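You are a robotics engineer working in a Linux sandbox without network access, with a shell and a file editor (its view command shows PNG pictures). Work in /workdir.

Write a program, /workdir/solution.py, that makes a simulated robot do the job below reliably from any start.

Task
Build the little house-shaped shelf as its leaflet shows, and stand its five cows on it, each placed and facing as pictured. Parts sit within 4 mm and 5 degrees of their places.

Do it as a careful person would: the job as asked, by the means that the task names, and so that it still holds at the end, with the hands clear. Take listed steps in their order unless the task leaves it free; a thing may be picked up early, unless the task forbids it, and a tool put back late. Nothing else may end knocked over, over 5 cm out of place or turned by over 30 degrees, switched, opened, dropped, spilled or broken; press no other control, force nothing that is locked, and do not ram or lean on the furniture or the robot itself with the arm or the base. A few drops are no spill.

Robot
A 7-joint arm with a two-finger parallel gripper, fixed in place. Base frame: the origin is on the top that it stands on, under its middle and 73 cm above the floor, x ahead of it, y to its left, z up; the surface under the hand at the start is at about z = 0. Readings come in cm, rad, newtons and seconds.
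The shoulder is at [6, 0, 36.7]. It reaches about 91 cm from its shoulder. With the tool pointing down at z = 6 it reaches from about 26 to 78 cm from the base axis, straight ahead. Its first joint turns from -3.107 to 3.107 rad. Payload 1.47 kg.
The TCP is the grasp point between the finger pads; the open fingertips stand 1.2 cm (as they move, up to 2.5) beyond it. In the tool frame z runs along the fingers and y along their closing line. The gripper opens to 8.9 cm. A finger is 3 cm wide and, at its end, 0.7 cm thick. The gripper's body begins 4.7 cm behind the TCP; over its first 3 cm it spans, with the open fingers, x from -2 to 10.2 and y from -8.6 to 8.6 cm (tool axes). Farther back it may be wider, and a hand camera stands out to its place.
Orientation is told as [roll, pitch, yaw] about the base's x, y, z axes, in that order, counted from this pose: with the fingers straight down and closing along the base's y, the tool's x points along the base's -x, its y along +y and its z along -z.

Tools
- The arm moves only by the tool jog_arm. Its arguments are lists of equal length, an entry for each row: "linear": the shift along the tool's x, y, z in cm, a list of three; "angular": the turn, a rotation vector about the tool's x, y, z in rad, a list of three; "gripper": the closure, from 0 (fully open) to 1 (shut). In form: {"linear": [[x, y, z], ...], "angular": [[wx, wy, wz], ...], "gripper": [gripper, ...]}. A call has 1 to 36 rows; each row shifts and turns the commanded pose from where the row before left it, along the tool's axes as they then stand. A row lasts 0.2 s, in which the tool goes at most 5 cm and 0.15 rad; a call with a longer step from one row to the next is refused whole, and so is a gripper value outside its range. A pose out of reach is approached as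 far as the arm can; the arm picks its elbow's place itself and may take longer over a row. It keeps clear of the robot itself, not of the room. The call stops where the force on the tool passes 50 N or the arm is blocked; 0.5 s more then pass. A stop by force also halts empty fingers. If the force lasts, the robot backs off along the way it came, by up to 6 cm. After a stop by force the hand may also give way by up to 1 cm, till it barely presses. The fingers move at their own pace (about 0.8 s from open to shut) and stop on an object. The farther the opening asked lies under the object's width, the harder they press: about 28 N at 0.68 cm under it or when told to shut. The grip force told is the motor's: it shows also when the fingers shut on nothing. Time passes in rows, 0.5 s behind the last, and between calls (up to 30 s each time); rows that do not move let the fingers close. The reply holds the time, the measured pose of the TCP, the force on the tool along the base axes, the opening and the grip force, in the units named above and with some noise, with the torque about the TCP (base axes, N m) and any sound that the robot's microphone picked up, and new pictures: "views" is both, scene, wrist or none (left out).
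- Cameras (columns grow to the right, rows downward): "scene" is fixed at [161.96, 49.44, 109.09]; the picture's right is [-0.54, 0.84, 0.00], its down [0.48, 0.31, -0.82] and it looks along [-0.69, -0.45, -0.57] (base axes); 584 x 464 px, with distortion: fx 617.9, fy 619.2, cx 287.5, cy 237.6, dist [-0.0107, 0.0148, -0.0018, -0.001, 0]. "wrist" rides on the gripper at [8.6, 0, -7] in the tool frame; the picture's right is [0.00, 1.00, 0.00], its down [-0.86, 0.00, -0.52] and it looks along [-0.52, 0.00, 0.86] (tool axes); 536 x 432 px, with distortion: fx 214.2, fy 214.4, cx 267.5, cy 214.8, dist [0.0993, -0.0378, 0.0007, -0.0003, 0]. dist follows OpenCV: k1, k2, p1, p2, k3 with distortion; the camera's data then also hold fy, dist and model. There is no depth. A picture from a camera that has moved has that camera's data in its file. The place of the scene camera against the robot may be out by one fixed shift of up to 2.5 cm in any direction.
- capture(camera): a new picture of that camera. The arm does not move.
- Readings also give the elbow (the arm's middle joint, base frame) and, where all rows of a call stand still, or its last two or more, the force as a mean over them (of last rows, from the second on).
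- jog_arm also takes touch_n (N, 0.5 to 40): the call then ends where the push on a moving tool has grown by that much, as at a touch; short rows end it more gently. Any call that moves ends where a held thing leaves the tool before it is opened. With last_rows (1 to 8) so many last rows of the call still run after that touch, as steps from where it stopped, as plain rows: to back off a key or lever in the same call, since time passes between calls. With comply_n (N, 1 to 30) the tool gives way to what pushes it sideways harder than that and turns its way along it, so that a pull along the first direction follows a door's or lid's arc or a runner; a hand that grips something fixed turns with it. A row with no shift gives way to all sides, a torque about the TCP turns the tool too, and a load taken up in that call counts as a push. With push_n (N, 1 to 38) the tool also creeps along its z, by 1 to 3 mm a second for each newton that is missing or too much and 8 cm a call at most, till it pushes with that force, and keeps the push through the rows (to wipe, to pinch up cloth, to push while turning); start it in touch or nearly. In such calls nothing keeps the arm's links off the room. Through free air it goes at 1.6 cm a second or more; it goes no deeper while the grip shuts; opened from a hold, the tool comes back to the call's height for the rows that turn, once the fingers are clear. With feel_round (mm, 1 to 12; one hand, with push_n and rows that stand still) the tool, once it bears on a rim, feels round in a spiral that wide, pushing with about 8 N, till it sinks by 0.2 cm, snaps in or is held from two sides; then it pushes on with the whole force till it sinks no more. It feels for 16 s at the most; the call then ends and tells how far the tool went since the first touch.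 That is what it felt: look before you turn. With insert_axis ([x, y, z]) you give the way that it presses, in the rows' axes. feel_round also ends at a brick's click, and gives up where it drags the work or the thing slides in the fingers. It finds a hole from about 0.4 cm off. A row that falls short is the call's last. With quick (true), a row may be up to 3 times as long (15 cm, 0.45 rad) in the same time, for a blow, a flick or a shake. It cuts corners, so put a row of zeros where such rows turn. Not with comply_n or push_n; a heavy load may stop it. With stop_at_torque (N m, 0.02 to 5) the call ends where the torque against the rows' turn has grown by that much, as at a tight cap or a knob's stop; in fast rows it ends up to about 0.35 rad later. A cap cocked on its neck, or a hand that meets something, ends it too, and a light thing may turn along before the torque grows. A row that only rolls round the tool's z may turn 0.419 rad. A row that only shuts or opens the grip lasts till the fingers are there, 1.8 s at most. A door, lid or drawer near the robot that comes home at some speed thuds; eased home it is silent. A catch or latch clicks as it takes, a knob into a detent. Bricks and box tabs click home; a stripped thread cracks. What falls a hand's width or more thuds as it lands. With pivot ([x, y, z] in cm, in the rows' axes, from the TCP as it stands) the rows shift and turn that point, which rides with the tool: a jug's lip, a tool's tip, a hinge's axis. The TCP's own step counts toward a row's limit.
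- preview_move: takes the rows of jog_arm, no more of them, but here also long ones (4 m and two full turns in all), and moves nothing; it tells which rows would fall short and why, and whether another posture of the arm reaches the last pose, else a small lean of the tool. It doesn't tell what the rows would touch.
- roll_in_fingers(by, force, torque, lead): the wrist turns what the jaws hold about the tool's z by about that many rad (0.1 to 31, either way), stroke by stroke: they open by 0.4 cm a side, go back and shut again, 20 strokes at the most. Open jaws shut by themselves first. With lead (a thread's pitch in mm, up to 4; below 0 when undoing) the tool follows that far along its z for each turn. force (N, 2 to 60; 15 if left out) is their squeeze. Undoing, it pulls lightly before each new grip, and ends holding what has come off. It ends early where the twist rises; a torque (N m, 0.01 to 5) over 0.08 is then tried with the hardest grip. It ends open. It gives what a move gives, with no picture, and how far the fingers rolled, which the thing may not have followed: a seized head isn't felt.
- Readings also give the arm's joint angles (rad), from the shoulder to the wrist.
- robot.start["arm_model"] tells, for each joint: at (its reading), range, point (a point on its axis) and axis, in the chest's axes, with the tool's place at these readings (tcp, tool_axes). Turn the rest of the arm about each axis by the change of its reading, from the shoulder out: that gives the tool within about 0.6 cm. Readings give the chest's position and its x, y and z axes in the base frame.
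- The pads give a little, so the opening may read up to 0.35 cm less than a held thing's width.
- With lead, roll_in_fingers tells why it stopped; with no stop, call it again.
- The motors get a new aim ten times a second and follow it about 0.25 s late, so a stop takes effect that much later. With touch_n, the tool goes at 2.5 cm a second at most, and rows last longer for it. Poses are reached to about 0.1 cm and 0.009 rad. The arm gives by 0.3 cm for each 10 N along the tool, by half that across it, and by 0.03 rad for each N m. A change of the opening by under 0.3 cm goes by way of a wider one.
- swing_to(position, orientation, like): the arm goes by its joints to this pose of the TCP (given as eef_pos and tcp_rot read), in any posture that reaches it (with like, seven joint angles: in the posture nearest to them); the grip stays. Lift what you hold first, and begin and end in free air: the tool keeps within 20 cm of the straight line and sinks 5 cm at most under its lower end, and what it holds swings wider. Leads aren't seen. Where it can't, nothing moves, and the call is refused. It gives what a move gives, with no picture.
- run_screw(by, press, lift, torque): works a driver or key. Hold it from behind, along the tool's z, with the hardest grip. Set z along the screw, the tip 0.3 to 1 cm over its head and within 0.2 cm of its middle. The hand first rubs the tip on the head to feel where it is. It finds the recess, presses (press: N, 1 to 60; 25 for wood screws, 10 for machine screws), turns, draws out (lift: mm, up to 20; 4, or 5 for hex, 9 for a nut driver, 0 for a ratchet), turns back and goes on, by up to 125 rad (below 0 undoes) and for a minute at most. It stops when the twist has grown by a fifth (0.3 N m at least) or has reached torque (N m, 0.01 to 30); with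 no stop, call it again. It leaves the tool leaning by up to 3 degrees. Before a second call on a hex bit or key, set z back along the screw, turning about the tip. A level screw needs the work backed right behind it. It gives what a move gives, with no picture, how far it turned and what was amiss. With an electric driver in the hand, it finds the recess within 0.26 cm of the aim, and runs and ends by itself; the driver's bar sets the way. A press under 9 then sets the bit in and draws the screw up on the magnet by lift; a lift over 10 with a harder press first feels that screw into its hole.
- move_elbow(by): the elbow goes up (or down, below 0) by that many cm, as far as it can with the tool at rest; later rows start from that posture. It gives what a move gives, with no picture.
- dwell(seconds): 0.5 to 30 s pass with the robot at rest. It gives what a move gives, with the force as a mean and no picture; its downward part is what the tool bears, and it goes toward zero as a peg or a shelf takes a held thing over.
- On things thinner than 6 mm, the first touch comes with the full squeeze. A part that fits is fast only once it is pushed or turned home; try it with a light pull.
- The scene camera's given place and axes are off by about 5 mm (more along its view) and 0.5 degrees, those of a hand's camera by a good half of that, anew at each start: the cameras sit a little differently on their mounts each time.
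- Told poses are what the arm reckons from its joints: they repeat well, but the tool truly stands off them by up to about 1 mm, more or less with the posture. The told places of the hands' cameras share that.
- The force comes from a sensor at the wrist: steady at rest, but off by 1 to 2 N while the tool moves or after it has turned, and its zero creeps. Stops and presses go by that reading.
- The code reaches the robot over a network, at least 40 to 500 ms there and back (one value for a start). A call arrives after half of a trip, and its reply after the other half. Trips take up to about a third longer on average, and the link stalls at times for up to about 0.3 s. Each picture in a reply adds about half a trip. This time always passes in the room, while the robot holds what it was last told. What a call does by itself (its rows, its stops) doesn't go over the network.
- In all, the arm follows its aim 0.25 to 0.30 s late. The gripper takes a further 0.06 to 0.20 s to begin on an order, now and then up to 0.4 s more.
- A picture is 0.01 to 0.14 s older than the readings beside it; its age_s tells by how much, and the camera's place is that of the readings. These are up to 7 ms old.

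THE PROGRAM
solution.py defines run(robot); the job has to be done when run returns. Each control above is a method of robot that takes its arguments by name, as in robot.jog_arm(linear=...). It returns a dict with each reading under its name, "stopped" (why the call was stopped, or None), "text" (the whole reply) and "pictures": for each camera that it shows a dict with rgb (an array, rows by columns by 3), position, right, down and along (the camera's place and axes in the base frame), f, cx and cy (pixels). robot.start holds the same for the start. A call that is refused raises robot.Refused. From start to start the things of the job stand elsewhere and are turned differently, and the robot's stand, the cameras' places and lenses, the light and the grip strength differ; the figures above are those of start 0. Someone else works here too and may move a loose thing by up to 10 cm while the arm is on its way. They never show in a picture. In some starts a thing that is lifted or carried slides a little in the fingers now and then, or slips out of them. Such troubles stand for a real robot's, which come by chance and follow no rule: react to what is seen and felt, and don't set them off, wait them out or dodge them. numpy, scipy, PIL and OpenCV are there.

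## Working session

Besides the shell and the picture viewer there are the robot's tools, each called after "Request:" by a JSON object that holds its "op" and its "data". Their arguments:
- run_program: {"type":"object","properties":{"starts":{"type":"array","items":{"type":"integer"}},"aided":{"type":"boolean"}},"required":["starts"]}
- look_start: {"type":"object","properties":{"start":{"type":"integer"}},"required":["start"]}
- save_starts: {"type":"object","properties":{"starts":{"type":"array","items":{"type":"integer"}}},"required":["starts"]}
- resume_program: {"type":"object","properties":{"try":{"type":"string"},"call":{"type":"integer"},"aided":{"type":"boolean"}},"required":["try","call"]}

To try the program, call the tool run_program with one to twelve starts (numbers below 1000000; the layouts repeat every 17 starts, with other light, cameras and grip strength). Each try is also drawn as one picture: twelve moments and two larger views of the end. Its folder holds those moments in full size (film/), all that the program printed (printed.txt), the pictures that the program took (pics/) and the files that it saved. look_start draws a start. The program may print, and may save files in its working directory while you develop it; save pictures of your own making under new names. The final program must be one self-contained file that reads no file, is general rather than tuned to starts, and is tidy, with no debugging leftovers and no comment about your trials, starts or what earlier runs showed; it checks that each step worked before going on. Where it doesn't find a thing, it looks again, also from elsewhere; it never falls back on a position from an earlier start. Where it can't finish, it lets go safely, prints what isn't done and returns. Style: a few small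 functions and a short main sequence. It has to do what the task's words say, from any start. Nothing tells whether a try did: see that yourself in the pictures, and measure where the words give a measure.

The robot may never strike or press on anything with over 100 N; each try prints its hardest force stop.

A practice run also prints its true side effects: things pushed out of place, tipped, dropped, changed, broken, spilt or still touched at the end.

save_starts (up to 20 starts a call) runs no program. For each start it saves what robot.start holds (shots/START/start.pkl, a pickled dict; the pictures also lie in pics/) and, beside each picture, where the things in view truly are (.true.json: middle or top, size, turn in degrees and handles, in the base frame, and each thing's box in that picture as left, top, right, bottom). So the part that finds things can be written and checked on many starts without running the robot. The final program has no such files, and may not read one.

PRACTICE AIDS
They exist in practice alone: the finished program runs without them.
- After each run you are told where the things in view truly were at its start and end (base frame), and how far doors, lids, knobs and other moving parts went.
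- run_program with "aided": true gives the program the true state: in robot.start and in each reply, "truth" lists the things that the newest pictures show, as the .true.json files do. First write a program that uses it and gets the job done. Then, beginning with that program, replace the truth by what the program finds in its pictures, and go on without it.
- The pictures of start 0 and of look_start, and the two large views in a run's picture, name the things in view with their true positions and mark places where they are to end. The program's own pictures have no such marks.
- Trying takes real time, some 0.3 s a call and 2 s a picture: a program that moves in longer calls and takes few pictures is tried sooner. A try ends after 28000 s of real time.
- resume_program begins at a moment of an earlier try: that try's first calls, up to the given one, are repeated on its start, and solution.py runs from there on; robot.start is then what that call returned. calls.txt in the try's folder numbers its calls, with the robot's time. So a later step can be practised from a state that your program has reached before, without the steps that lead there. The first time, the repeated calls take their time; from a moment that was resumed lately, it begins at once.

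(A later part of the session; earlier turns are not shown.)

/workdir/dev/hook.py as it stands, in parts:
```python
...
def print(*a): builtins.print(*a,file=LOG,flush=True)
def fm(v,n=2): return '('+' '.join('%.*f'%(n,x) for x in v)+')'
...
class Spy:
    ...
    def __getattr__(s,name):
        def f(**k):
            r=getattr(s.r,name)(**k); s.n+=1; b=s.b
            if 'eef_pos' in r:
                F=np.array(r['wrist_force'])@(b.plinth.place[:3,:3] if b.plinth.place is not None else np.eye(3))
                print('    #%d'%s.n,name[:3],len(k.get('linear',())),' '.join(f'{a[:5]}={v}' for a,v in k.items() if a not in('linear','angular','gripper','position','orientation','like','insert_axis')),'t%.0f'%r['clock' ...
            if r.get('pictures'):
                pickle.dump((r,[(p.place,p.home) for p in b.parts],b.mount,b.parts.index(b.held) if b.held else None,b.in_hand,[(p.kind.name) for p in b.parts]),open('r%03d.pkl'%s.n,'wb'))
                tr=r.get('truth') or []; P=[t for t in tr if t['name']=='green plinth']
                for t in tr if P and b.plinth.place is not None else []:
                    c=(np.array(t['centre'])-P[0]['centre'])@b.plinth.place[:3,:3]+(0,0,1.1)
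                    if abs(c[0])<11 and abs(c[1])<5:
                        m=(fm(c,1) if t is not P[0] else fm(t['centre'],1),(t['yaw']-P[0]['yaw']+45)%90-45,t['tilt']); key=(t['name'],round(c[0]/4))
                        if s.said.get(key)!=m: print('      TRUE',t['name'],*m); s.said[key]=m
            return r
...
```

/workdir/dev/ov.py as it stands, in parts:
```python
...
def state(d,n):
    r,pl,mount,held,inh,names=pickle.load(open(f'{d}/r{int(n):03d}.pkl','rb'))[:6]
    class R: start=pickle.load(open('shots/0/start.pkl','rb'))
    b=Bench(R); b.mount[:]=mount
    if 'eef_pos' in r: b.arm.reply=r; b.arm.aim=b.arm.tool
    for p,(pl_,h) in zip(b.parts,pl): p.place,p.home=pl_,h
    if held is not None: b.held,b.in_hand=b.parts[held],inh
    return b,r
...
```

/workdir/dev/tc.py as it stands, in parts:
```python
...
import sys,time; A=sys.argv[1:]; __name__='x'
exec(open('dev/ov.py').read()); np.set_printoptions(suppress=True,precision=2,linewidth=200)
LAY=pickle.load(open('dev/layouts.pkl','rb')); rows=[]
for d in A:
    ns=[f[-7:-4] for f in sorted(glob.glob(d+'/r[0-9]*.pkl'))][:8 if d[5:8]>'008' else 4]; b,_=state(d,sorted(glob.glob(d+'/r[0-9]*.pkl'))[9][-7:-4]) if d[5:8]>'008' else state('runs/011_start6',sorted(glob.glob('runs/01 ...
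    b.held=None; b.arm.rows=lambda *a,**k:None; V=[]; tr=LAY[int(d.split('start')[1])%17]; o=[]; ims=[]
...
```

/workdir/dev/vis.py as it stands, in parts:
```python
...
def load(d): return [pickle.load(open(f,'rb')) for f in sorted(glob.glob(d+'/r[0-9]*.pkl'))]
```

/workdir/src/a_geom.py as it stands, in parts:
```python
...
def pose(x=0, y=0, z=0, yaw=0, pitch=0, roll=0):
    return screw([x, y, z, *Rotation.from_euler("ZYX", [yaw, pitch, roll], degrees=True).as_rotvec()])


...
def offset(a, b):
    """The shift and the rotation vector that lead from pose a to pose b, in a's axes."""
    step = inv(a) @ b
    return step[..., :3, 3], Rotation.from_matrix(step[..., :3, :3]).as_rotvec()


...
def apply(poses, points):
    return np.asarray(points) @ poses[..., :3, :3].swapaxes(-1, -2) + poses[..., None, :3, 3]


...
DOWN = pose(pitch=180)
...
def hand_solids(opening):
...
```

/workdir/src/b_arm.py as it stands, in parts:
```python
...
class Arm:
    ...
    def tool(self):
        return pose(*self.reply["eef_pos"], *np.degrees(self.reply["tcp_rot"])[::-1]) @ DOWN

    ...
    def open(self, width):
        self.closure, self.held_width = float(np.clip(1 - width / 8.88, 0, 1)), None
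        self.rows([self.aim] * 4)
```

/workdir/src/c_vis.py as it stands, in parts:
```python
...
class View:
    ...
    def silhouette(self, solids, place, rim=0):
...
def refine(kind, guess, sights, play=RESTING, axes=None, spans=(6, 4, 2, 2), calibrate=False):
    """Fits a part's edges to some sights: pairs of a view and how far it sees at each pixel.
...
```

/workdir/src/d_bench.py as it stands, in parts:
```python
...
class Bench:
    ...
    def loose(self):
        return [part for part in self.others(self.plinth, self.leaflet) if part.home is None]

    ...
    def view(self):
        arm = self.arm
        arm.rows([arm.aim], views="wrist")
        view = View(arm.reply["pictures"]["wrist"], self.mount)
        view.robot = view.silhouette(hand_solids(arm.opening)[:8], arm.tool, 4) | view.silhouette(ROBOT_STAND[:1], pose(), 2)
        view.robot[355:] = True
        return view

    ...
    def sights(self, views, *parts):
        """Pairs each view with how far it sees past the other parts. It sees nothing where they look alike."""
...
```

```bash
cd /workdir; cat > dev/sl.sh <<'E'
# very short log: plans and setbacks
for d in "$@"; do echo "== $d"; grep -e '^PLAN' -e '^Setback' -e '^Not done' -e Error $d/log.txt | sed -e 's/^PLAN//; s/ board//g; s/ cow//g; s/^Setback: \(the \)\?/!/; s/ : /:/; s/ is not in its place.//' | cut -c1-70 | uniq -c | sed 's/^ *1 //; s/^ *\([0-9]*\) /\1x /' | tr '\n' '|' | cut -c1-${W:-1500}; echo; done
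E
W=1100 sh dev/sl.sh runs/015_*
```

```text
== runs/015_start0
#23 side:5 g2 home|#47 side:6 g3 park(57 -23 2)|#64 side:6 g6 home|#90 black:14 g4 home|#118 pink:11 g4 home|#166 shelf:4 g1 home|!plinth is not where it was|#223 shelf:4 g1 home|!part slipped out of the fingers|#258 shelf:4 g1 home|!plinth is not where it was|#319 shelf:4 g1 home|!plinth is not where it was|#379 shelf:4 g1 home|!plinth is not where it was|#440 shelf:4 g1 home|!plinth is not where it was|#503 shelf:4 g1 home|!plinth is not where it was|!part slipped out of the fingers|#578 shelf:4 g1 home|!plinth is not where it was|#650 black:14 g16 park(73 -2 2)|#669 black:14 g8 home|12x !hand cannot get at the black|Not done: the black|Not done: the shelf|3x Not done: the slat|Not done: the brown|Not done: the white|Not done: the top|Not done: the yellow|Not done: the roof|

== runs/015_start1
#23 side:5 g0 home|#48 side:6 g0 home|#104 black:14 g4 home|#135 pink:11 g4 home|!pink is not where it was|#159 pink:11 g4 home|!pink did not stay where it was put|#207 shelf:4 g1 home|!part slipped out of the fingers|#237 shelf:4 g1 home|!shelf is not where it was|#259 shelf:4 g1 home|!shelf is not where it was|#280 shelf:4 g1 home|!part slipped out of the fingers|#311 shelf:4 g1 home|!plinth is not where it was|#366 shelf:4 g1 home|!plinth is not where it was|#429 shelf:4 g1 home|!as the shelf now sits in the fingers, the hand does not fit into the |#467 shelf:4 g5 home|#510 slat:7 g0 home|#539 slat:8 g0 home|!part slipped out of the fingers|#573 slat:9 g0 home|#599 slat:8 g0 home|!slat did not stay where it was put|10x !hand cannot get at the slat|Not done: the slat|Not done: the brown|Not done: the white|Not done: the top|Not done: the yellow|Not done: the roof|

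== runs/015_start15
#21 side:6 g0 home|#47 side:5 g99 park(74 -12 2)|#64 side:5 g2 park(46 -1 1)|#83 side:5 g0 home|#110 black:14 g4 home|#137 pink:11 DRAG park(77 -27 2)|!pink is not where it was|#159 pink:11 DRAG park(77 -27 2)|#183 pink:11 g4 home|#212 shelf:4 g1 home|#238 slat:2 g0 park(50 -13 0)|#257 slat:7 g3 home|#290 slat:8 g0 home|#321 slat:9 g2 home|#363 brown:12 g4 home|#391 white:13 g14 park(22 -46 2)|#407 white:13 g5 home|#432 top:3 g0 home|!top does not go in|#650 top:3 g1 home|!plinth is not where it was|#844 top:3 g1 home|!top is not where it was|#870 top:3 g1 home|!plinth is not where it was|#913 top:3 g1 home|!plinth is not where it was|#957 top:3 g1 home|!plinth is not where it was|#1001 top:3 g1 home|!plinth is not where it was|#1045 top:3 g1 home|!plinth is not where it was|#1089 top:3 g1 home|!plinth is not where it was|#1133 top:3 g1 home|!plinth is not where it was|#1177 top:3 g1 home|!plinth is not where it was|#1221 top:3 g1 home|!plinth is not where it was|#1266 top:3 g1 home|!top is not where it was|#1292 top:3 g1 home|!as the top now sits in the fingers, the hand does not fi

== runs/015_start2
#24 side:5 g0 home|#57 side:6 g2 park(62 -14 2)|#74 side:6 g0 home|#100 black:14 g0 park(49 -10 2)|!black is not where it was|#124 black:14 g0 park(49 -10 2)|!black is not where it was|#148 black:14 g0 park(49 -10 2)|!part slipped out of the fingers|#190 black:14 DRAG park(38 -12 2)|#215 black:14 DRAG park(38 -12 2)|#240 black:14 DRAG park(38 -12 2)|#265 black:14 DRAG park(38 -12 2)|#290 black:14 DRAG park(39 -12 2)|#315 black:14 DRAG park(40 -12 2)|!black is not where it was|#337 black:14 DRAG park(40 -12 2)|!black is not where it was|#358 black:14 DRAG park(40 -12 2)|!black is not where it was|#379 black:14 DRAG park(40 -12 2)|#403 black:14 DRAG park(40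 -12 2)|#428 black:14 DRAG park(40 -12 2)|!black is not where it was|#450 black:14 DRAG park(40 -12 2)|#474 black:14 DRAG park(41 -12 2)|#499 black:14 DRAG park(42 -12 2)|!black is not where it was|#521 black:14 DRAG park(42 -12 2)|#545 black:14 DRAG park(42 -12 2)|#570 black:14 DRAG park(42 -12 2)|#595 black:14 DRAG park(42 -12 2)|!black is not where it was|#617 black:14 DRAG park(42 -12 2)|!black is not where it was|#638 black:14 D

== runs/015_start3
#23 side:5 g492 park(46 -6 1)|#41 side:5 g4 home|#97 side:6 g18 park(46 -6 1)|#117 side:6 g4 home|!as the side now sits in the fingers, the hand does not fit into the h|#153 side:6 g0 home|#196 black:14 g4 home|#226 pink:11 g152 park(36 -0 2)|!part slipped out of the fingers|#252 pink:11 g204 park(71 2 2)|#267 pink:11 g4 home|#297 shelf:4 g1 home|!plinth is not where it was|18x !hand cannot get at the side|Not done: the side|Not done: the shelf|3x Not done: the slat|Not done: the brown|Not done: the white|Not done: the top|Not done: the yellow|Not done: the roof|

== runs/015_start4
#22 side:5 g21 park(73 -17 2)|#38 side:5 g2 home|#62 side:6 g493 park(73 -17 2)|!side is not properly between the fingers|#86 side:6 g496 park(73 -17 2)|!side is not properly between the fingers|#111 side:6 g499 park(73 -17 2)|#127 side:6 g16 park(73 -17 2)|#146 side:6 g0 home|#173 black:14 g0 park(64 1 2)|#193 black:14 g4 home|#221 pink:11 g4 home|!pink is not where it was|#243 pink:11 g4 home|!pink is not where it was|#267 pink:11 g4 home|!pink is not where it was|#291 pink:11 g4 home|!pink is not where it was|#315 pink:11 g4 home|!pink is not where it was|#339 pink:11 g4 home|!pink is not where it was|#363 pink:11 g4 home|!pink is not where it was|#387 pink:11 g4 home|!pink is not where it was|#411 pink:11 g4 home|!pink is not where it was|#435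 pink:11 g4 home|!pink is not where it was|#459 pink:11 g4 home|!pink is not where it was|#483 pink:11 g4 home|!pink is not where it was|#507 pink:11 g4 home|!pink is not where it was|#531 pink:11 g4 home|!pink is not where it was|#555 pink:11 g4 home|!pink is not where it was|#579 pink:11 g4 home|!pink is not where it was|#603 pink:11 g4 ho
```

```bash
cd /workdir && cat > dev/rg.sh <<'E'
# rg.sh 015s0 from to : log between call numbers
awk -v a=$2 -v b=$3 '/^    #/{n=substr($1,2)+0} n>=a&&n<=b' runs/$(echo $1 | sed s/s/_start/)/log.txt | awk -v all=${4:-0} 'all||!/^    #/ || /stopped|\[/' | sed -e 's/; the commanded pose is now the measured one//; s/q([^)]*)//; s/views=wrist/V/; s/stopped in row/st/' -e 's/grooved side board/side/;s/pointed back slat/slat/;s/little //;s/sliding shelf board/shelf/;s/^ *//; s/\([ (-]\)0\.\([0-9]\)/\1.\2/g' | cut -c1-170
E
sh dev/rg.sh 015s0 90 196; echo; sh dev/rg.sh 015s3 297 345
```

```text
TRUE side (8.8 -.6 9.4) .0 0
TRUE side (-8.9 -.5 9.4) .0 0
check#90 side b q0.98 v0.75 c0.53 (.02 -.04 .05)(.1 -.3 -.1)
PLAN#90 black cow : 14 g4 home
check#95 black  q0.88 v1.00 c0.00 (-.07 .03 .00)(-.0 .0 .7)
find#95 black  True  q0.85 v1.00 (.07 -.03 .00)(.0 -.0 .7) 
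TRUE black cow (-3.9 -.9 22.2) .0 11
TRUE side (8.8 -.5 9.4) .0 0
TRUE black cow (-3.9 -1.0 5.7) .0 11
track#106 house q0.47 v0.03 (-.01 -1.20 -.00)(.0 -.0 .1)
#107 jog 12 touch=4 t242 (39.89 -30.50 6.26) F(-.2 .0 .4) w 2.04 28.0  st 12 
push#107 to -.10 at (-.069 1.172 .044) TOUCH
TRUE side (8.8 -.6 9.4) .0 0
TRUE black cow (-4.1 -.7 4.6) 2.0 0
track#118 house q0.95 v0.80 (.03 1.18 -.00)(-.0 -.0 -.2)
check#118 black  q0.49 v1.00 c0.00 (-.05 -.18 -.04)(.4 .3 .8)
PLAN#118 pink cow : 11 g4 home
TRUE side (8.8 -.5 9.4) .0 0
TRUE side (-8.8 -.6 9.4) .0 0
TRUE black cow (-4.1 -.8 4.6) 2.0 0
check#124 pink c q0.73 v1.00 c0.00 (.06 .08 .00)(.0 -.0 .4)
find#124 pink c True  q0.75 v1.00 (-.05 -.08 .00)(-.0 .0 .4) 
TRUE pink cow (4.0 -.3 22.1) 2.0 11
TRUE pink cow (4.0 -.2 5.6) 2.0 11
track#135 house q0.00 v0.05 (-.00 -.00 .00)(.0 .0 .0)
#136 jog 12 touch=4 t297 (30.03 -32.58 6.32) F(.1 -.1 .4) w 2.04 27.9  st 12 
push#136 to -.10 at (-.027 .048 .078) TOUCH
TRUE pink cow (4.1 -.6 4.6) 5.0 0
check#146 pink c q0.46 v1.00 c0.00 (.12 .06 -.02)(.4 -.3 5.2)
TRUE pink cow (4.1 -.5 4.6) 5.0 0
track#153 house q0.99 v0.86 (-.01 .10 .00)(.0 -.0 -.0)
check#153 black  q0.83 v1.00 c0.00 (-.02 -.31 -.01)(-.3 -.2 2.4)
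find#166 pink c True FALLEN q0.86 v1.00 (30.8 -31.8 4.6)(9 2 -1) [([30.8, -31.9, 4.6], 9.0, 0)]
PLAN#166 shelf board : 4 g1 home
check#171 shelf  q0.99 v0.85 c0.00 (.04 .01 .01)(-.0 -.0 -.1)
find#171 shelf  True  q0.99 v0.85 (-.03 -.02 .01)(-.0 .0 -.1) 
check#175 shelf  q0.99 v0.52 c0.00 (-.05 -.01 .02)(-.0 -.0 -.3)
track#180 shelf  q0.74 v0.38 (-.02 .00 -.06)(-.0 2.3 .1)
TRUE side (-8.8 -.5 9.4) .0 0
TRUE black cow (-4.1 -.7 4.6) 2.0 0
TRUE pink cow (4.1 -.6 4.6) 5.0 0
push#189 to 4.40 at (.041 -.026 4.393) 
TRUE green plinth (35.0 -33.0 1.1) .0 0
TRUE side (8.8 -.1 9.5) .0 3
TRUE side (-8.8 -.0 9.5) .0 3
TRUE black cow (-4.0 -.9 4.6) 3.0 0
track#190 house q0.22 v0.24 (.00 1.30 -.00)(-.0 .0 -.3)
Setback: the plinth is not where it was

check#297 pink c q0.58 v1.00 c0.00 (.07 .11 -.01)(.2 -.6 2.1)
PLAN#297 shelf board : 4 g1 home
check#303 shelf  q0.99 v0.85 c0.00 (.01 .00 .02)(.0 -.0 -.0)
find#303 shelf  True  q0.99 v0.85 (-.01 -.00 .02)(-.0 -.0 -.0) 
check#307 shelf  q0.99 v0.51 c0.00 (.06 -.03 .01)(.0 -.0 .1)
track#312 shelf  q0.47 v0.37 (.03 .00 .03)(-.0 -1.3 .0)
track#315 shelf  q0.50 v0.30 (.02 .00 .03)(.0 -1.2 .0)
push#320 to 4.40 at (-.035 .136 4.463) 
TRUE green plinth (44.6 -27.8 1.1) .0 0
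TRUE side (8.7 .2 9.6) .0 3
TRUE side (-9.0 -.4 9.5) .0 3
TRUE black cow (-3.8 -.8 4.6) 3.0 0
TRUE pink cow (3.9 -.3 4.6) 1.0 0
track#321 house q0.19 v0.26 (.11 .16 .00)(-.0 .0 -.3)
Setback: the plinth is not where it was
#330 jog 16 touch=5 t610 (51.68 -5.98 3.04) F(-.1 -.2 .8) w 5.59 20.4  st 16 
TRUE green plinth (44.7 -27.8 1.1) .0 0
TRUE side (8.8 -.2 9.4) .0 0
TRUE side (-8.9 -1.4 9.7) .0 4
TRUE black cow (-3.7 -.8 4.6) 3.0 0
TRUE pink cow (4.0 -.4 4.6) 2.0 0
find#333 shelf  True  q1.00 v1.00 (.05 -.03 .04)(.0 -.0 -.2) 
```

```bash
cd /workdir && cat > dev/th2.py <<'E'
# th2.py kindname runs... : free in-hand fits vs truth for all frames holding that kind
import sys,time; A=sys.argv[1:]; __name__='x'
exec(open('dev/ov.py').read()); fm=lambda v,n=2:'('+' '.join('%.*f'%(n,x) for x in v)+')'
for a in A[1:]:
  d,lo,hi=a.split(':'); d='runs/'+d.replace('s','_start'); F=sorted(glob.glob(d+'/r[0-9]*.pkl'),key=lambda f:int(f.split('/r')[-1][:-4]))
  for f in F:
    n=int(f.split('/r')[-1][:-4])
    if not int(lo)<=n<=int(hi): continue
    b,r=state(d,n); b.arm.rows=lambda *a,**k:None; tool=b.arm.tool
    if r['grasp_force']<5 or r['width']<.5: continue
    p=b.held or min([p for p in b.loose() if A[0] in p.kind.name],key=lambda p:norm((p.place-tool)[:3,3]))
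    if A[0] not in p.kind.name: continue
    pl=tool@b.in_hand if b.held else p.place; S=b.sights([b.view()],p)
    m=refine(p.kind,pl,S,(.3,.02,.3,.005,.1,.005),tool@pose(z=1.2)); h=inv(tool)@m.place
    t=[t for t in r['truth'] if p.kind.name in t['name']]; t=min(t,key=lambda t:norm(t['centre']-m.place[:3,3])) if t else None
    e=lambda h:fm(h[:3,3])+fm(Rotation.from_matrix((DOWN@h)[:3,:3]).as_euler('ZYX',degrees=True),1)
    print(n,'held' if b.held else 'grip','was',e(inv(tool)@pl),'fit',e(h),'q%.2f'%m.quality,t and (fm((inv(tool)@np.r_[t['centre'],1])[:3]),t['tilt'],round(np.degrees(np.arccos(abs(m.place[2,:3]).max())),1).item()))
E
python dev/th2.py shelf 015s0:166:340 015s3:297:325 015s1:311:500; python dev/ov.py v/a.png 015s0:175,183,190 015s3:315
```

```text
175 grip was (-1.46 -0.01 1.72)(0.0 -12.0 0.0) fit (-1.48 0.02 1.66)(-0.3 -12.1 0.2) q0.99 ('(-1.51 -0.07 1.74)', 0, 0.2)
180 held was (-1.48 0.04 1.70)(-0.3 -12.0 0.1) fit (-1.51 0.02 1.97)(-0.4 -7.7 0.0) q0.99 ('(-1.52 0.06 2.14)', 3, 4.2)
184 held was (-1.48 0.04 1.76)(-0.1 -9.8 0.1) fit (-1.47 0.04 1.90)(-0.1 -8.9 0.1) q0.98 ('(-1.58 0.02 2.17)', 1, 0.8)
190 held was (-1.46 0.05 1.77)(-0.1 -9.6 0.1) fit (-1.48 0.05 1.82)(-0.1 -8.7 0.1) q0.97 ('(-1.56 0.04 2.11)', 1, 1.0)
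236 grip was (-1.50 -0.04 1.78)(-0.1 -12.1 -0.1) fit (-1.49 -0.00 1.68)(-0.0 -10.9 0.1) q0.88 ('(-1.53 -0.10 1.82)', 0, 1.2)
269 grip was (-1.49 -0.01 1.78)(-0.0 -12.1 0.0) fit (-1.49 0.04 1.74)(-0.2 -12.2 0.3) q0.99 ('(-1.47 -0.06 1.83)', 0, 0.2)
276 held was (-1.50 0.06 1.77)(-0.2 -12.1 0.0) fit (-1.48 0.04 1.68)(-0.5 -11.1 0.0) q0.98 ('(-1.55 0.11 1.80)', 0, 1.2)
280 held was (-1.49 0.05 1.80)(-0.2 -10.7 -0.0) fit (-1.46 0.05 1.54)(-0.2 -11.8 -0.0) q0.97 ('(-1.53 0.07 1.78)', 2, 1.2)
286 held was (-1.50 0.05 1.81)(-0.1 -10.1 -0.0) fit (-1.46 0.05 1.62)(-0.2 -12.1 -0.0) q0.96 ('(-1.57 0.11 1.78)', 2, 2.2)
332 grip was (-1.47 0.01 1.77)(-0.0 -12.0 -0.2) fit (-1.48 0.05 1.72)(-0.2 -12.1 0.1) q0.99 ('(-1.54 -0.04 1.80)', 0, 0.2)
339 held was (-1.49 0.06 1.75)(-0.2 -12.0 -0.1) fit (-1.46 0.04 1.66)(-0.4 -11.0 -0.2) q0.98 ('(-1.50 0.10 1.77)', 0, 1.0)
307 grip was (-1.49 -0.02 1.76)(-0.1 -12.1 0.0) fit (-1.51 0.02 1.73)(-0.1 -12.0 0.2) q0.99 ('(-1.52 -0.01 1.81)', 0, 0.2)
312 held was (-1.51 0.04 1.75)(-0.0 -12.1 -0.0) fit (-1.64 0.06 2.18)(0.1 -9.5 0.0) q0.99 ('(-1.66 0.03 2.23)', 3, 2.8)
315 held was (-1.53 0.05 1.71)(-0.0 -13.4 0.0) fit (-1.65 0.06 2.25)(0.0 -9.7 0.0) q0.98 ('(-1.60 -0.04 2.23)', 4, 3.5)
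321 held was (-1.55 0.05 1.68)(0.0 -14.6 0.0) fit (-1.66 0.06 2.26)(0.0 -10.1 0.0) q0.93 ('(-1.61 -0.04 2.24)', 5, 4.5)
319 grip was (-1.51 0.01 1.73)(-0.2 -11.9 0.0) fit (-1.47 0.04 1.72)(-0.2 -12.3 0.1) q0.99 ('(-1.52 -0.08 1.80)', 19, 19.1)
323 held was (-1.47 0.04 1.75)(-0.2 -11.9 0.1) fit (-1.53 0.04 1.72)(-0.2 -12.3 0.1) q0.98 ('(-1.49 -0.09 1.78)', 0, 0.4)
326 held was (-1.49 0.04 1.74)(-0.2 -12.5 0.1) fit (-1.55 0.04 1.66)(-0.2 -12.4 0.0) q0.98 ('(-1.49 -0.03 1.73)', 1, 0.2)
332 held was (-1.51 0.04 1.73)(-0.1 -12.5 0.0) fit (-1.51 0.04 1.69)(-0.1 -12.5 0.0) q0.97 ('(-1.51 -0.10 1.79)', 1, 0.2)
379 grip was (-1.48 -0.03 1.76)(-0.2 -12.0 0.0) fit (-1.46 -0.02 1.74)(-0.2 -12.2 0.1) q0.99 ('(-1.54 0.02 1.78)', 0, 0.2)
386 held was (-1.46 -0.01 1.76)(-0.2 -12.0 0.0) fit (-1.52 0.00 1.78)(-0.1 -13.2 0.1) q0.98 ('(-1.56 -0.10 1.81)', 0, 1.4)
390 held was (-1.48 -0.01 1.72)(-0.2 -13.5 0.1) fit (-1.55 -0.00 1.80)(-0.2 -12.2 0.1) q0.98 ('(-1.48 -0.12 1.81)', 1, 1.0)
396 held was (-1.50 -0.00 1.74)(-0.1 -13.0 0.1) fit (-1.53 0.00 1.86)(-0.1 -12.4 0.1) q0.96 ('(-1.51 -0.02 1.79)', 1, 0.5)
441 grip was (-1.47 -0.01 1.82)(-0.1 -11.9 0.2) fit (-1.49 0.01 1.78)(-0.1 -12.0 0.3) q0.99 ('(-1.54 0.00 1.83)', 0, 0.2)
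448 held was (-1.49 0.02 1.80)(-0.1 -11.9 0.2) fit (-1.59 0.03 1.77)(-0.0 -12.7 0.2) q0.98 ('(-1.55 -0.05 1.88)', 0, 1.0)
479 grip was (3.75 -0.03 1.78)(-0.0 0.2 -0.2) fit (3.76 -0.03 1.77)(0.0 0.1 -0.2) q0.99 ('(3.73 0.06 1.81)', 0, 0.1)
485 held was (3.74 -0.03 1.77)(0.0 0.2 -0.2) fit (3.66 -0.03 1.89)(0.2 -0.7 -0.2) q0.98 ('(3.72 -0.08 1.86)', 0, 0.9)
489 held was (3.74 -0.02 1.83)(0.0 -0.6 -0.2) fit (3.64 -0.02 1.88)(0.2 -0.6 -0.1) q0.94 ('(3.69 -0.04 1.86)', 1, 0.2)
495 held was (3.74 -0.02 1.85)(0.0 -0.8 -0.2) fit (3.62 -0.02 1.92)(0.1 -0.6 -0.1) q0.98 ('(3.67 -0.04 1.82)', 1, 0.3)
497 held was (3.74 -0.02 1.85)(0.0 -0.8 -0.2) fit (3.63 -0.02 1.87)(0.1 -0.4 -0.1) q0.94 ('(3.72 -0.06 1.79)', 1, 0.7)Traceback (most recent call last):
  File "/workdir/dev/ov.py", line 29, in <module>
    b,r=state('runs/'+d.replace('s','_start'),n.strip('-')); im=draw(b,r,1.2,'-' not in n)[:450]; cv2.putText(im,d+':'+n,(5,20),0,.6,(255,255,255),2); ims.append(im)
        ~~~~~^^^^^^^^^^^^^^^^^^^^^^^^^^^^^^^^^^^^^^^^^^^^^^
  File "/workdir/dev/ov.py", line 5, in state
    r,pl,mount,held,inh,names=pickle.load(open(f'{d}/r{int(n):03d}.pkl','rb'))[:6]
                                          ~~~~^^^^^^^^^^^^^^^^^^^^^^^^^^^^^^^
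FileNotFoundError: [Errno 2] No such file or directory: 'runs/015_start0/r183.pkl'
```

View /workdir/v/a.png

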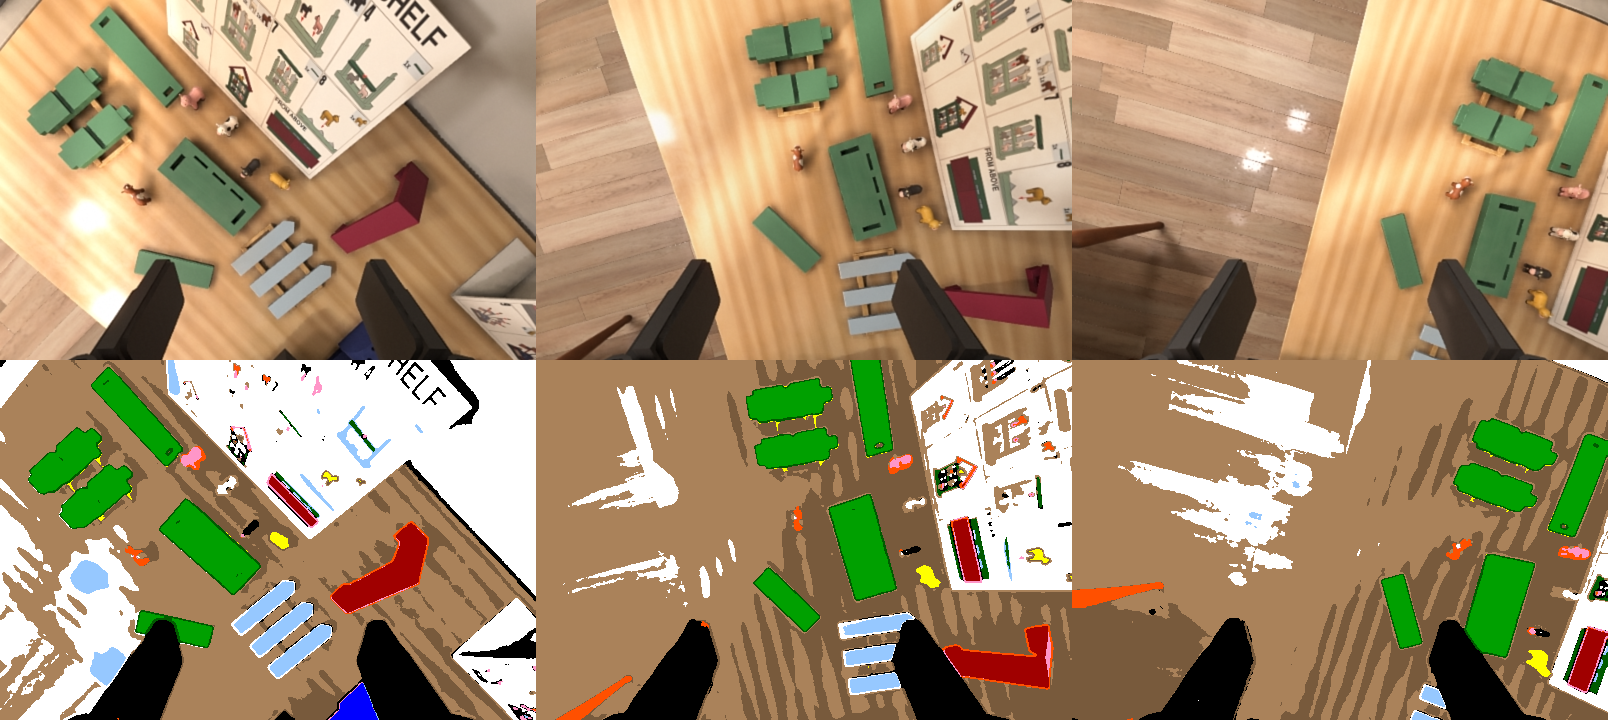

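```bash
cd /workdir && rm v/a.png; python dev/ov.py v/a.png 015s0:269-,276-,280-,286-
```

```text
(no output)
```

View /workdir/v/a.png

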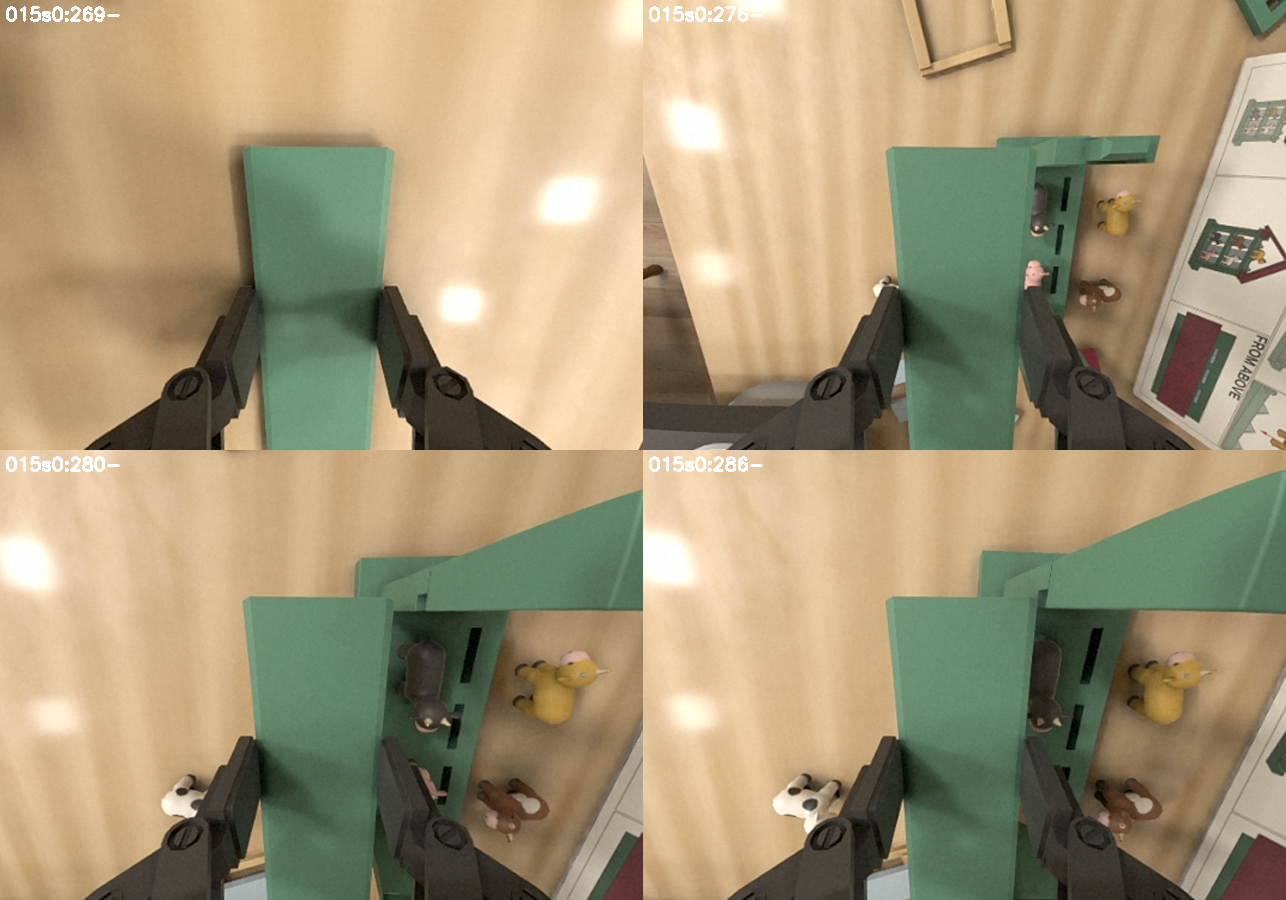

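```bash
cd /workdir && cat > dev/tb.py <<'E'
# free in-hand fit vs resting fit in the grip frames
import sys,time; A=sys.argv[1:]; __name__='x'
exec(open('dev/ov.py').read()); np.set_printoptions(suppress=True,precision=2,linewidth=200)
import os
if not os.path.exists('/tmp/gf.pkl'):
    G=[]
    for f in sorted(glob.glob('runs/01[35]_*/r[0-9]*.pkl')):
        r,pl,mount,held,inh,names=pickle.load(open(f,'rb'))[:6]
        if held is None and r['grasp_force']>5 and r['width']>3.3: G.append((os.path.dirname(f),int(f.split('/r')[-1][:-4])))
    pickle.dump(G,open('/tmp/gf.pkl','wb'))
R={}
for d,n in pickle.load(open('/tmp/gf.pkl','rb')):
    b,r=state(d,n); b.arm.rows=lambda *a,**k:None; tool=b.arm.tool
    p=min([p for p in b.loose()],key=lambda p:norm(p.points-apply(tool,[(0,0,1)]),axis=1).min())
    if p.place[2,2]<.999 or p.place[2,3]>2: continue
    v=b.view(); o=[]
    for k in range(2):
        if k: v.robot=v.silhouette(hand_solids(b.arm.opening)[:8],tool,2); v.robot[(355 if b.arm.opening<3 else 432):]=True
        S=b.sights([v],p); m0=refine(p.kind,p.place,S); m=refine(p.kind,m0.place,S,(.3,.02,.3,.005,.1,.005),tool@pose(z=1.2)); s,t=offset(m0.place,m.place); o+=[s[0],s[2],np.degrees(t[1])]
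    R.setdefault(p.kind.name,[]).append(o)
    if (d[5:],n) in (('015_start0',269),): cv2.imwrite('v/a.png',np.uint8(r['pictures']['wrist']['rgb'][...,::-1]*.8+v.robot[...,None]*(0,0,50)))
for k,a in R.items(): a=np.array(a); print(k,len(a),'med',np.median(a,0),'sd',a.std(0),'max',abs(a).max(0))
E
python dev/tb.py
```

```text
side board 40 med [ 0.    0.01  0.08 -0.    0.01 -0.01] sd [0.01 0.03 0.29 0.   0.02 0.16] max [0.02 0.08 1.19 0.02 0.09 0.48]
shelf board 16 med [ 0.    0.03 -0.09  0.    0.02 -0.08] sd [0.01 0.01 0.08 0.01 0.05 0.5 ] max [0.02 0.04 0.19 0.03 0.13 1.34]
slat 13 med [ 0.03  0.08 -0.18  0.02  0.06 -0.14] sd [0.03 0.04 0.11 0.03 0.04 0.11] max [0.07 0.18 0.39 0.07 0.17 0.33]
top board 16 med [-0.   -0.    0.01 -0.   -0.    0.01] sd [0.02 0.02 0.15 0.02 0.01 0.12] max [0.06 0.05 0.61 0.06 0.05 0.49]
roof 2 med [-0.05  0.05  0.4  -0.14 -0.01  0.77] sd [0.07 0.05 0.24 0.02 0.   0.15] max [0.12 0.1  0.64 0.16 0.01 0.92]
```

View /workdir/v/a.png

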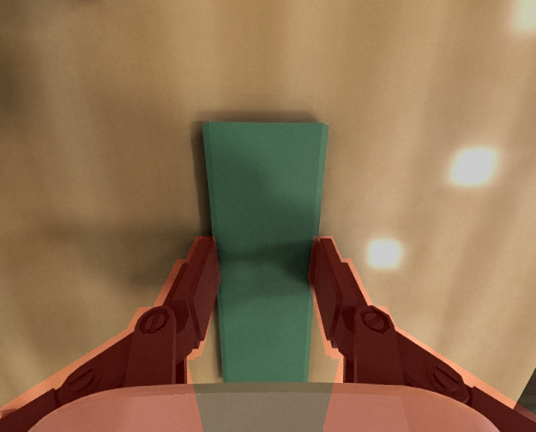

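```bash
cd /workdir && sh dev/rg.sh 015s15 432 480; sh dev/rg.sh 015s15 481 700 | grep -e push -e Setb | cut -c1-60 | awk 'NR%3==0' | tr '\n' ' '; echo; sh dev/rg.sh 015s1 612 660; grep TRUE runs/015_start15/log.txt | grep slat | tail -3
```

```text
track#432 house q0.94 v0.76 (-.06 -.09 .00)(-.0 -.0 .1)
check#432 white  q0.62 v0.59 c0.00 (-.08 .04 .01)(.1 .1 -.3)
PLAN#432 top board : 3 g0 home
check#437 top bo q0.99 v0.67 c0.62 (-.02 .08 -.02)(.0 -.0 .0)
find#437 top bo True  q0.99 v0.67 (.01 -.08 -.02)(-.0 .0 .0) 
TRUE slat (5.2 2.7 9.3) .0 1
TRUE slat (-.0 2.5 9.3) .0 3
TRUE shelf (-.1 -.6 9.1) .0 0
TRUE brown cow (-4.0 -.9 12.0) 1.0 0
TRUE white cow (3.9 -.7 12.0) -1.0 0
check#441 top bo q0.99 v0.52 c0.62 (-.02 -.02 -.01)(.0 -.0 -.0)
TRUE slat (5.2 2.6 9.3) .0 2
TRUE slat (-.0 2.6 9.3) .0 2
TRUE shelf (-.1 -.7 9.1) .0 0
TRUE slotted top board (-.1 -.6 21.0) .0 0
track#445 house q0.00 v0.00 (.00 .00 .00)(-.0 -.0 .0)
TRUE slotted top board (.0 -.7 19.8) .0 0
track#449 house q0.00 v0.00 (.00 .00 .00)(-.0 -.0 .0)
#454 jog 23 touch=4 t912 (51.26 -31.64 20.77) F(.1 .2 1.2) w 5.6 20.4  st 12 
push#454 to 1.10 at (-.038 .098 2.082) TOUCH
TRUE slotted top board (-.1 -.6 19.2) .0 0
track#456 house q0.00 v0.00 (.00 .00 .00)(-.0 -.0 .0)
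#461 jog 23 touch=4 t922 (51.22 -31.57 20.75) F(.4 .0 .9) w 5.6 20.5  st 13 
push#461 to 1.10 at (.014 .020 2.053) TOUCH
TRUE slotted top board (.0 -.7 19.2) 1.0 0
track#463 house q0.00 v0.00 (.00 .00 .00)(-.0 -.0 .0)
#465 jog 23 touch=4 t930 (51.20 -31.37 20.74) F(-.4 -.3 .7) w 5.6 20.7  st 14 
push#465 to 1.10 at (.027 -.158 2.069) TOUCH
TRUE slotted top board (.1 -.8 19.2) .0 0
track#467 house q0.00 v0.00 (.00 .00 .00)(-.0 -.0 .0)
#472 jog 23 touch=4 t940 (51.10 -31.68 20.79) F(-.3 .2 .8) w 5.6 20.3  st 11 
push#472 to 1.10 at (.108 .147 2.109) TOUCH
TRUE slat (-.0 2.7 9.3) .0 1
TRUE slotted top board (.1 -.4 19.2) .0 1
track#474 house q0.00 v0.00 (.00 .00 .00)(-.0 -.0 .0)
#476 jog 23 touch=4 t947 (51.47 -31.55 20.74) F(-.0 .1 1.1) w 5.6 20.4  st 11 
push#476 to 1.10 at (-.241 -.026 2.046) TOUCH
TRUE slat (-.0 2.8 9.3) .0 1
TRUE slotted top board (-.2 -.7 19.2) .0 1
track#478 top bo q0.99 v0.51 (.01 -.00 -.02)(-.0 -.7 .1)
track#478 house q0.00 v0.00 (.00 .00 .00)(-.0 -.0 .0)
push#497 to 1.10 at (-.185 -.237 2.042) TOUCH push#516 to 1.10 at (.214 -.410 2.163) TOUCH push#532 to 1.10 at (.480 -.111 2.204) TOUCH push#553 to 1.10 at (.499 .361 2.167) TOUCH push#565 to 1.10 at (-.071 .602 2.178) TOUCH push#586 to 1.10 at (-.615 .471 2.156) TOUCH push#607 to 1.10 at (-.672 -.183 2.197) TOUCH push#624 to 1.10 at (-.302 -.712 2.183) TOUCH push#671 to 1.10 at (.003 .030 2.255) TOUCH push#686 to 1.10 at (.101 .147 2.224) TOUCH 
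TRUE slat (.2 3.9 29.3) 1.0 0
track#616 slat q0.98 v0.49 (.02 -.01 .01)(-.5 -.5 .1)
TRUE side (8.8 -.6 9.4) 1.0 0
TRUE slat (.1 2.8 12.0) 1.0 0
TRUE pink cow (4.0 -.5 4.6) 2.0 0
track#620 slat q0.83 v0.53 (.01 -.03 -.83)(-1.2 -.3 .1)
push#625 to .80 at (-.006 -.012 .852) 
#626 jog 10 touch=4 t1323 (35.38 -37.34 13.44) F(.2 -.2 .8) w 3.6 24.5  st 4 
push#626 to -.10 at (-.028 -.005 .817) TOUCH
TRUE side (8.8 -.5 9.4) 1.0 0
TRUE slat (-.0 2.5 11.0) 1.0 5
TRUE pink cow (4.0 -.4 4.6) 2.0 0
check#629 slat q0.35 v0.81 c0.00 (-.06 -.14 -.02)(1.2 .5 -.1)
Setback: the slat did not stay where it was put
track#639 house q0.97 v0.84 (-.06 .08 .00)(.0 .0 -.1)
check#639 black  q0.82 v0.63 c0.00 (.10 -.18 -.08)(-.0 -.3 1.2)
TRUE side (-8.7 -.6 9.4) .0 0
TRUE slat (-.1 2.5 11.0) 1.0 5
find#650 slat True FALLEN q0.87 v1.00 (35.4 -34.8 11.0)(87 -85 7) [([35.4, -34.8, 11.0], 4.0, 5), ([30.2, -35.5, 9.3], 3.0, 0), ([40.5, -34.9, 9.3], 3.0, 0)]
Setback: the hand cannot get at the slat
Setback: the hand cannot get at the slat
      TRUE pointed back slat (5.2 2.9 9.3) 0.0 0
      TRUE pointed back slat (0.0 2.9 9.3) 0.0 0
      TRUE pointed back slat (-0.0 2.9 9.3) 0.0 0
```

```bash
cd /workdir && sh dev/rg.sh 015s15 257 432 | grep -e 'TRUE slat' -e PLAN -e push -e 'TRUE shelf' -e 'TRUE brown' -e 'TRUE white' -e 'check.*slat' | cut -c1-75 | tr '\n' '|'; cat dev/edg.py; sed -i 's/b.sights(\[v\],p)/b.sights([v],p)/' dev/edg.py; rm v/a.png; python dev/ov.py v/a.png 015s1:616,620,629 015s15:449
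```

```text
PLAN#257 slat : 7 g3 home|check#266 slat q0.99 v0.79 c0.00 (-.06 .04 .01)(-.0 .0 -.2)|check#270 slat q0.99 v0.50 c0.00 (.00 .09 .00)(-.0 -.0 .1)|TRUE slat (-4.5 3.3 27.7) .0 1|TRUE slat (-4.8 2.6 11.8) .0 1|TRUE shelf (-.1 -.5 9.1) 1.0 0|push#286 to .80 at (.031 .027 .911) |push#287 to -.10 at (.020 .027 .107) |TRUE slat (-5.3 3.0 9.3) .0 0|check#290 slat q0.84 v0.70 c0.00 (.00 .08 -.09)(.3 .2 -1.2)|PLAN#290 slat : 8 g0 home|check#298 slat q0.99 v0.83 c0.00 (-.05 .06 .01)(.0 .0 -.1)|check#302 slat q0.99 v0.51 c0.00 (.03 -.01 .00)(-.0 .0 -.1)|TRUE slat (5.1 3.8 27.2) 1.0 0|TRUE slat (-5.3 2.9 9.3) .0 0|TRUE slat (5.1 2.7 11.8) .0 1|push#317 to .80 at (.042 -.059 .886) |push#318 to -.10 at (.039 -.050 .061) TOUCH|TRUE slat (5.2 3.0 9.3) .0 1|check#321 slat q0.93 v0.73 c0.00 (-.02 .20 -.03)(-.2 .0 .2)|PLAN#321 slat : 9 g2 home|TRUE slat (5.1 3.1 9.3) .0 1|check#328 slat q0.99 v0.81 c0.00 (-.06 .09 .01)(.0 .0 -.1)|check#332 slat q0.99 v0.50 c0.00 (.06 .01 .00)(-.0 .0 -.1)|TRUE slat (.1 3.5 28.2) .0 0|TRUE slat (5.2 3.0 9.3) .0 1|TRUE slat (-.1 2.9 11.9) .0 1|push#348 to .80 at (-.050 -.049 1.724) TOUCH|TRUE slat (5.2 2.9 9.3) .0 0|TRUE slat (-.0 2.8 11.4) .0 1|push#355 to .80 at (.014 .093 1.742) TOUCH|TRUE slat (-.1 3.0 11.3) .0 0|push#359 to .80 at (-.010 -.059 .855) |push#360 to -.10 at (-.048 -.140 .036) |TRUE slat (-.1 2.9 9.3) .0 0|check#363 slat q0.86 v0.70 c0.00 (-.04 .04 -.02)(.2 .0 .2)|PLAN#363 brown cow : 12 g4 home|TRUE brown cow (-4.1 -1.0 25.5) .0 13|TRUE brown cow (-4.1 -.9 13.1) .0 13|push#383 to -.10 at (-.101 .016 .048) |TRUE slat (-5.3 3.0 9.3) .0 0|TRUE slat (-.0 2.9 9.3) .0 0|TRUE brown cow (-4.1 -.8 12.0) 2.0 0|PLAN#391 white cow : 13 g14 park(22 -46 2)|TRUE slat (-5.3 2.9 9.3) .0 0|PLAN#407 white cow : 13 g5 home|TRUE white cow (3.8 -1.1 23.5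) 1.0 13|TRUE slat (-5.3 3.0 9.3) .0 0|TRUE white cow (3.9 -1.0 13.1) 1.0 13|push#424 to -.10 at (.056 -.034 .092) TOUCH|TRUE slat (-5.3 2.9 9.3) .0 0|TRUE white cow (3.9 -.5 12.0) -1.0 0|PLAN#432 top board : 3 g0 home|# edg.py dir:n:part ... edges at the believed pose (red point, green found, blue none)
import sys; A=sys.argv[1:]; __name__='x'
exec(open('dev/ov.py').read()); ims=[]
for a in A:
    d,n,i=a.split(':'); b,r=state('runs/'+d.replace('s','_start'),n); p=b.parts[int(i)]; b.arm.rows=lambda *a,**k:None; v=b.view()
    pl=b.arm.tool@b.in_hand if p is b.held else p.place
    e=v.edges(p.kind,pl,b.sights([v],p)[0][1],4); u=v.project(apply(pl,e.points)); c=(u.min(0)+u.max(0))/2; S=520/np.ptp(u,axis=0).max()
    M=np.array([[S,0,200-S*c[0]],[0,S,300-S*c[1]]]); im=cv2.warpAffine(r['pictures']['wrist']['rgb'][...,::-1].copy(),M,(400,600),flags=cv2.INTER_CUBIC); im=np.uint8(255*(im/255)**.7)
    for q,f in zip(u*S+M[:,2],e.found*S+M[:,2]):
        cv2.circle(im,tuple(np.int32(q)),2,(255,0,0) if np.isnan(f[0]) else (0,0,255),-1)
        if not np.isnan(f[0]): cv2.circle(im,tuple(np.int32(f)),1,(0,255,0),-1)
    ims.append(im)
cv2.imwrite('v/a.png',np.hstack(ims))
```

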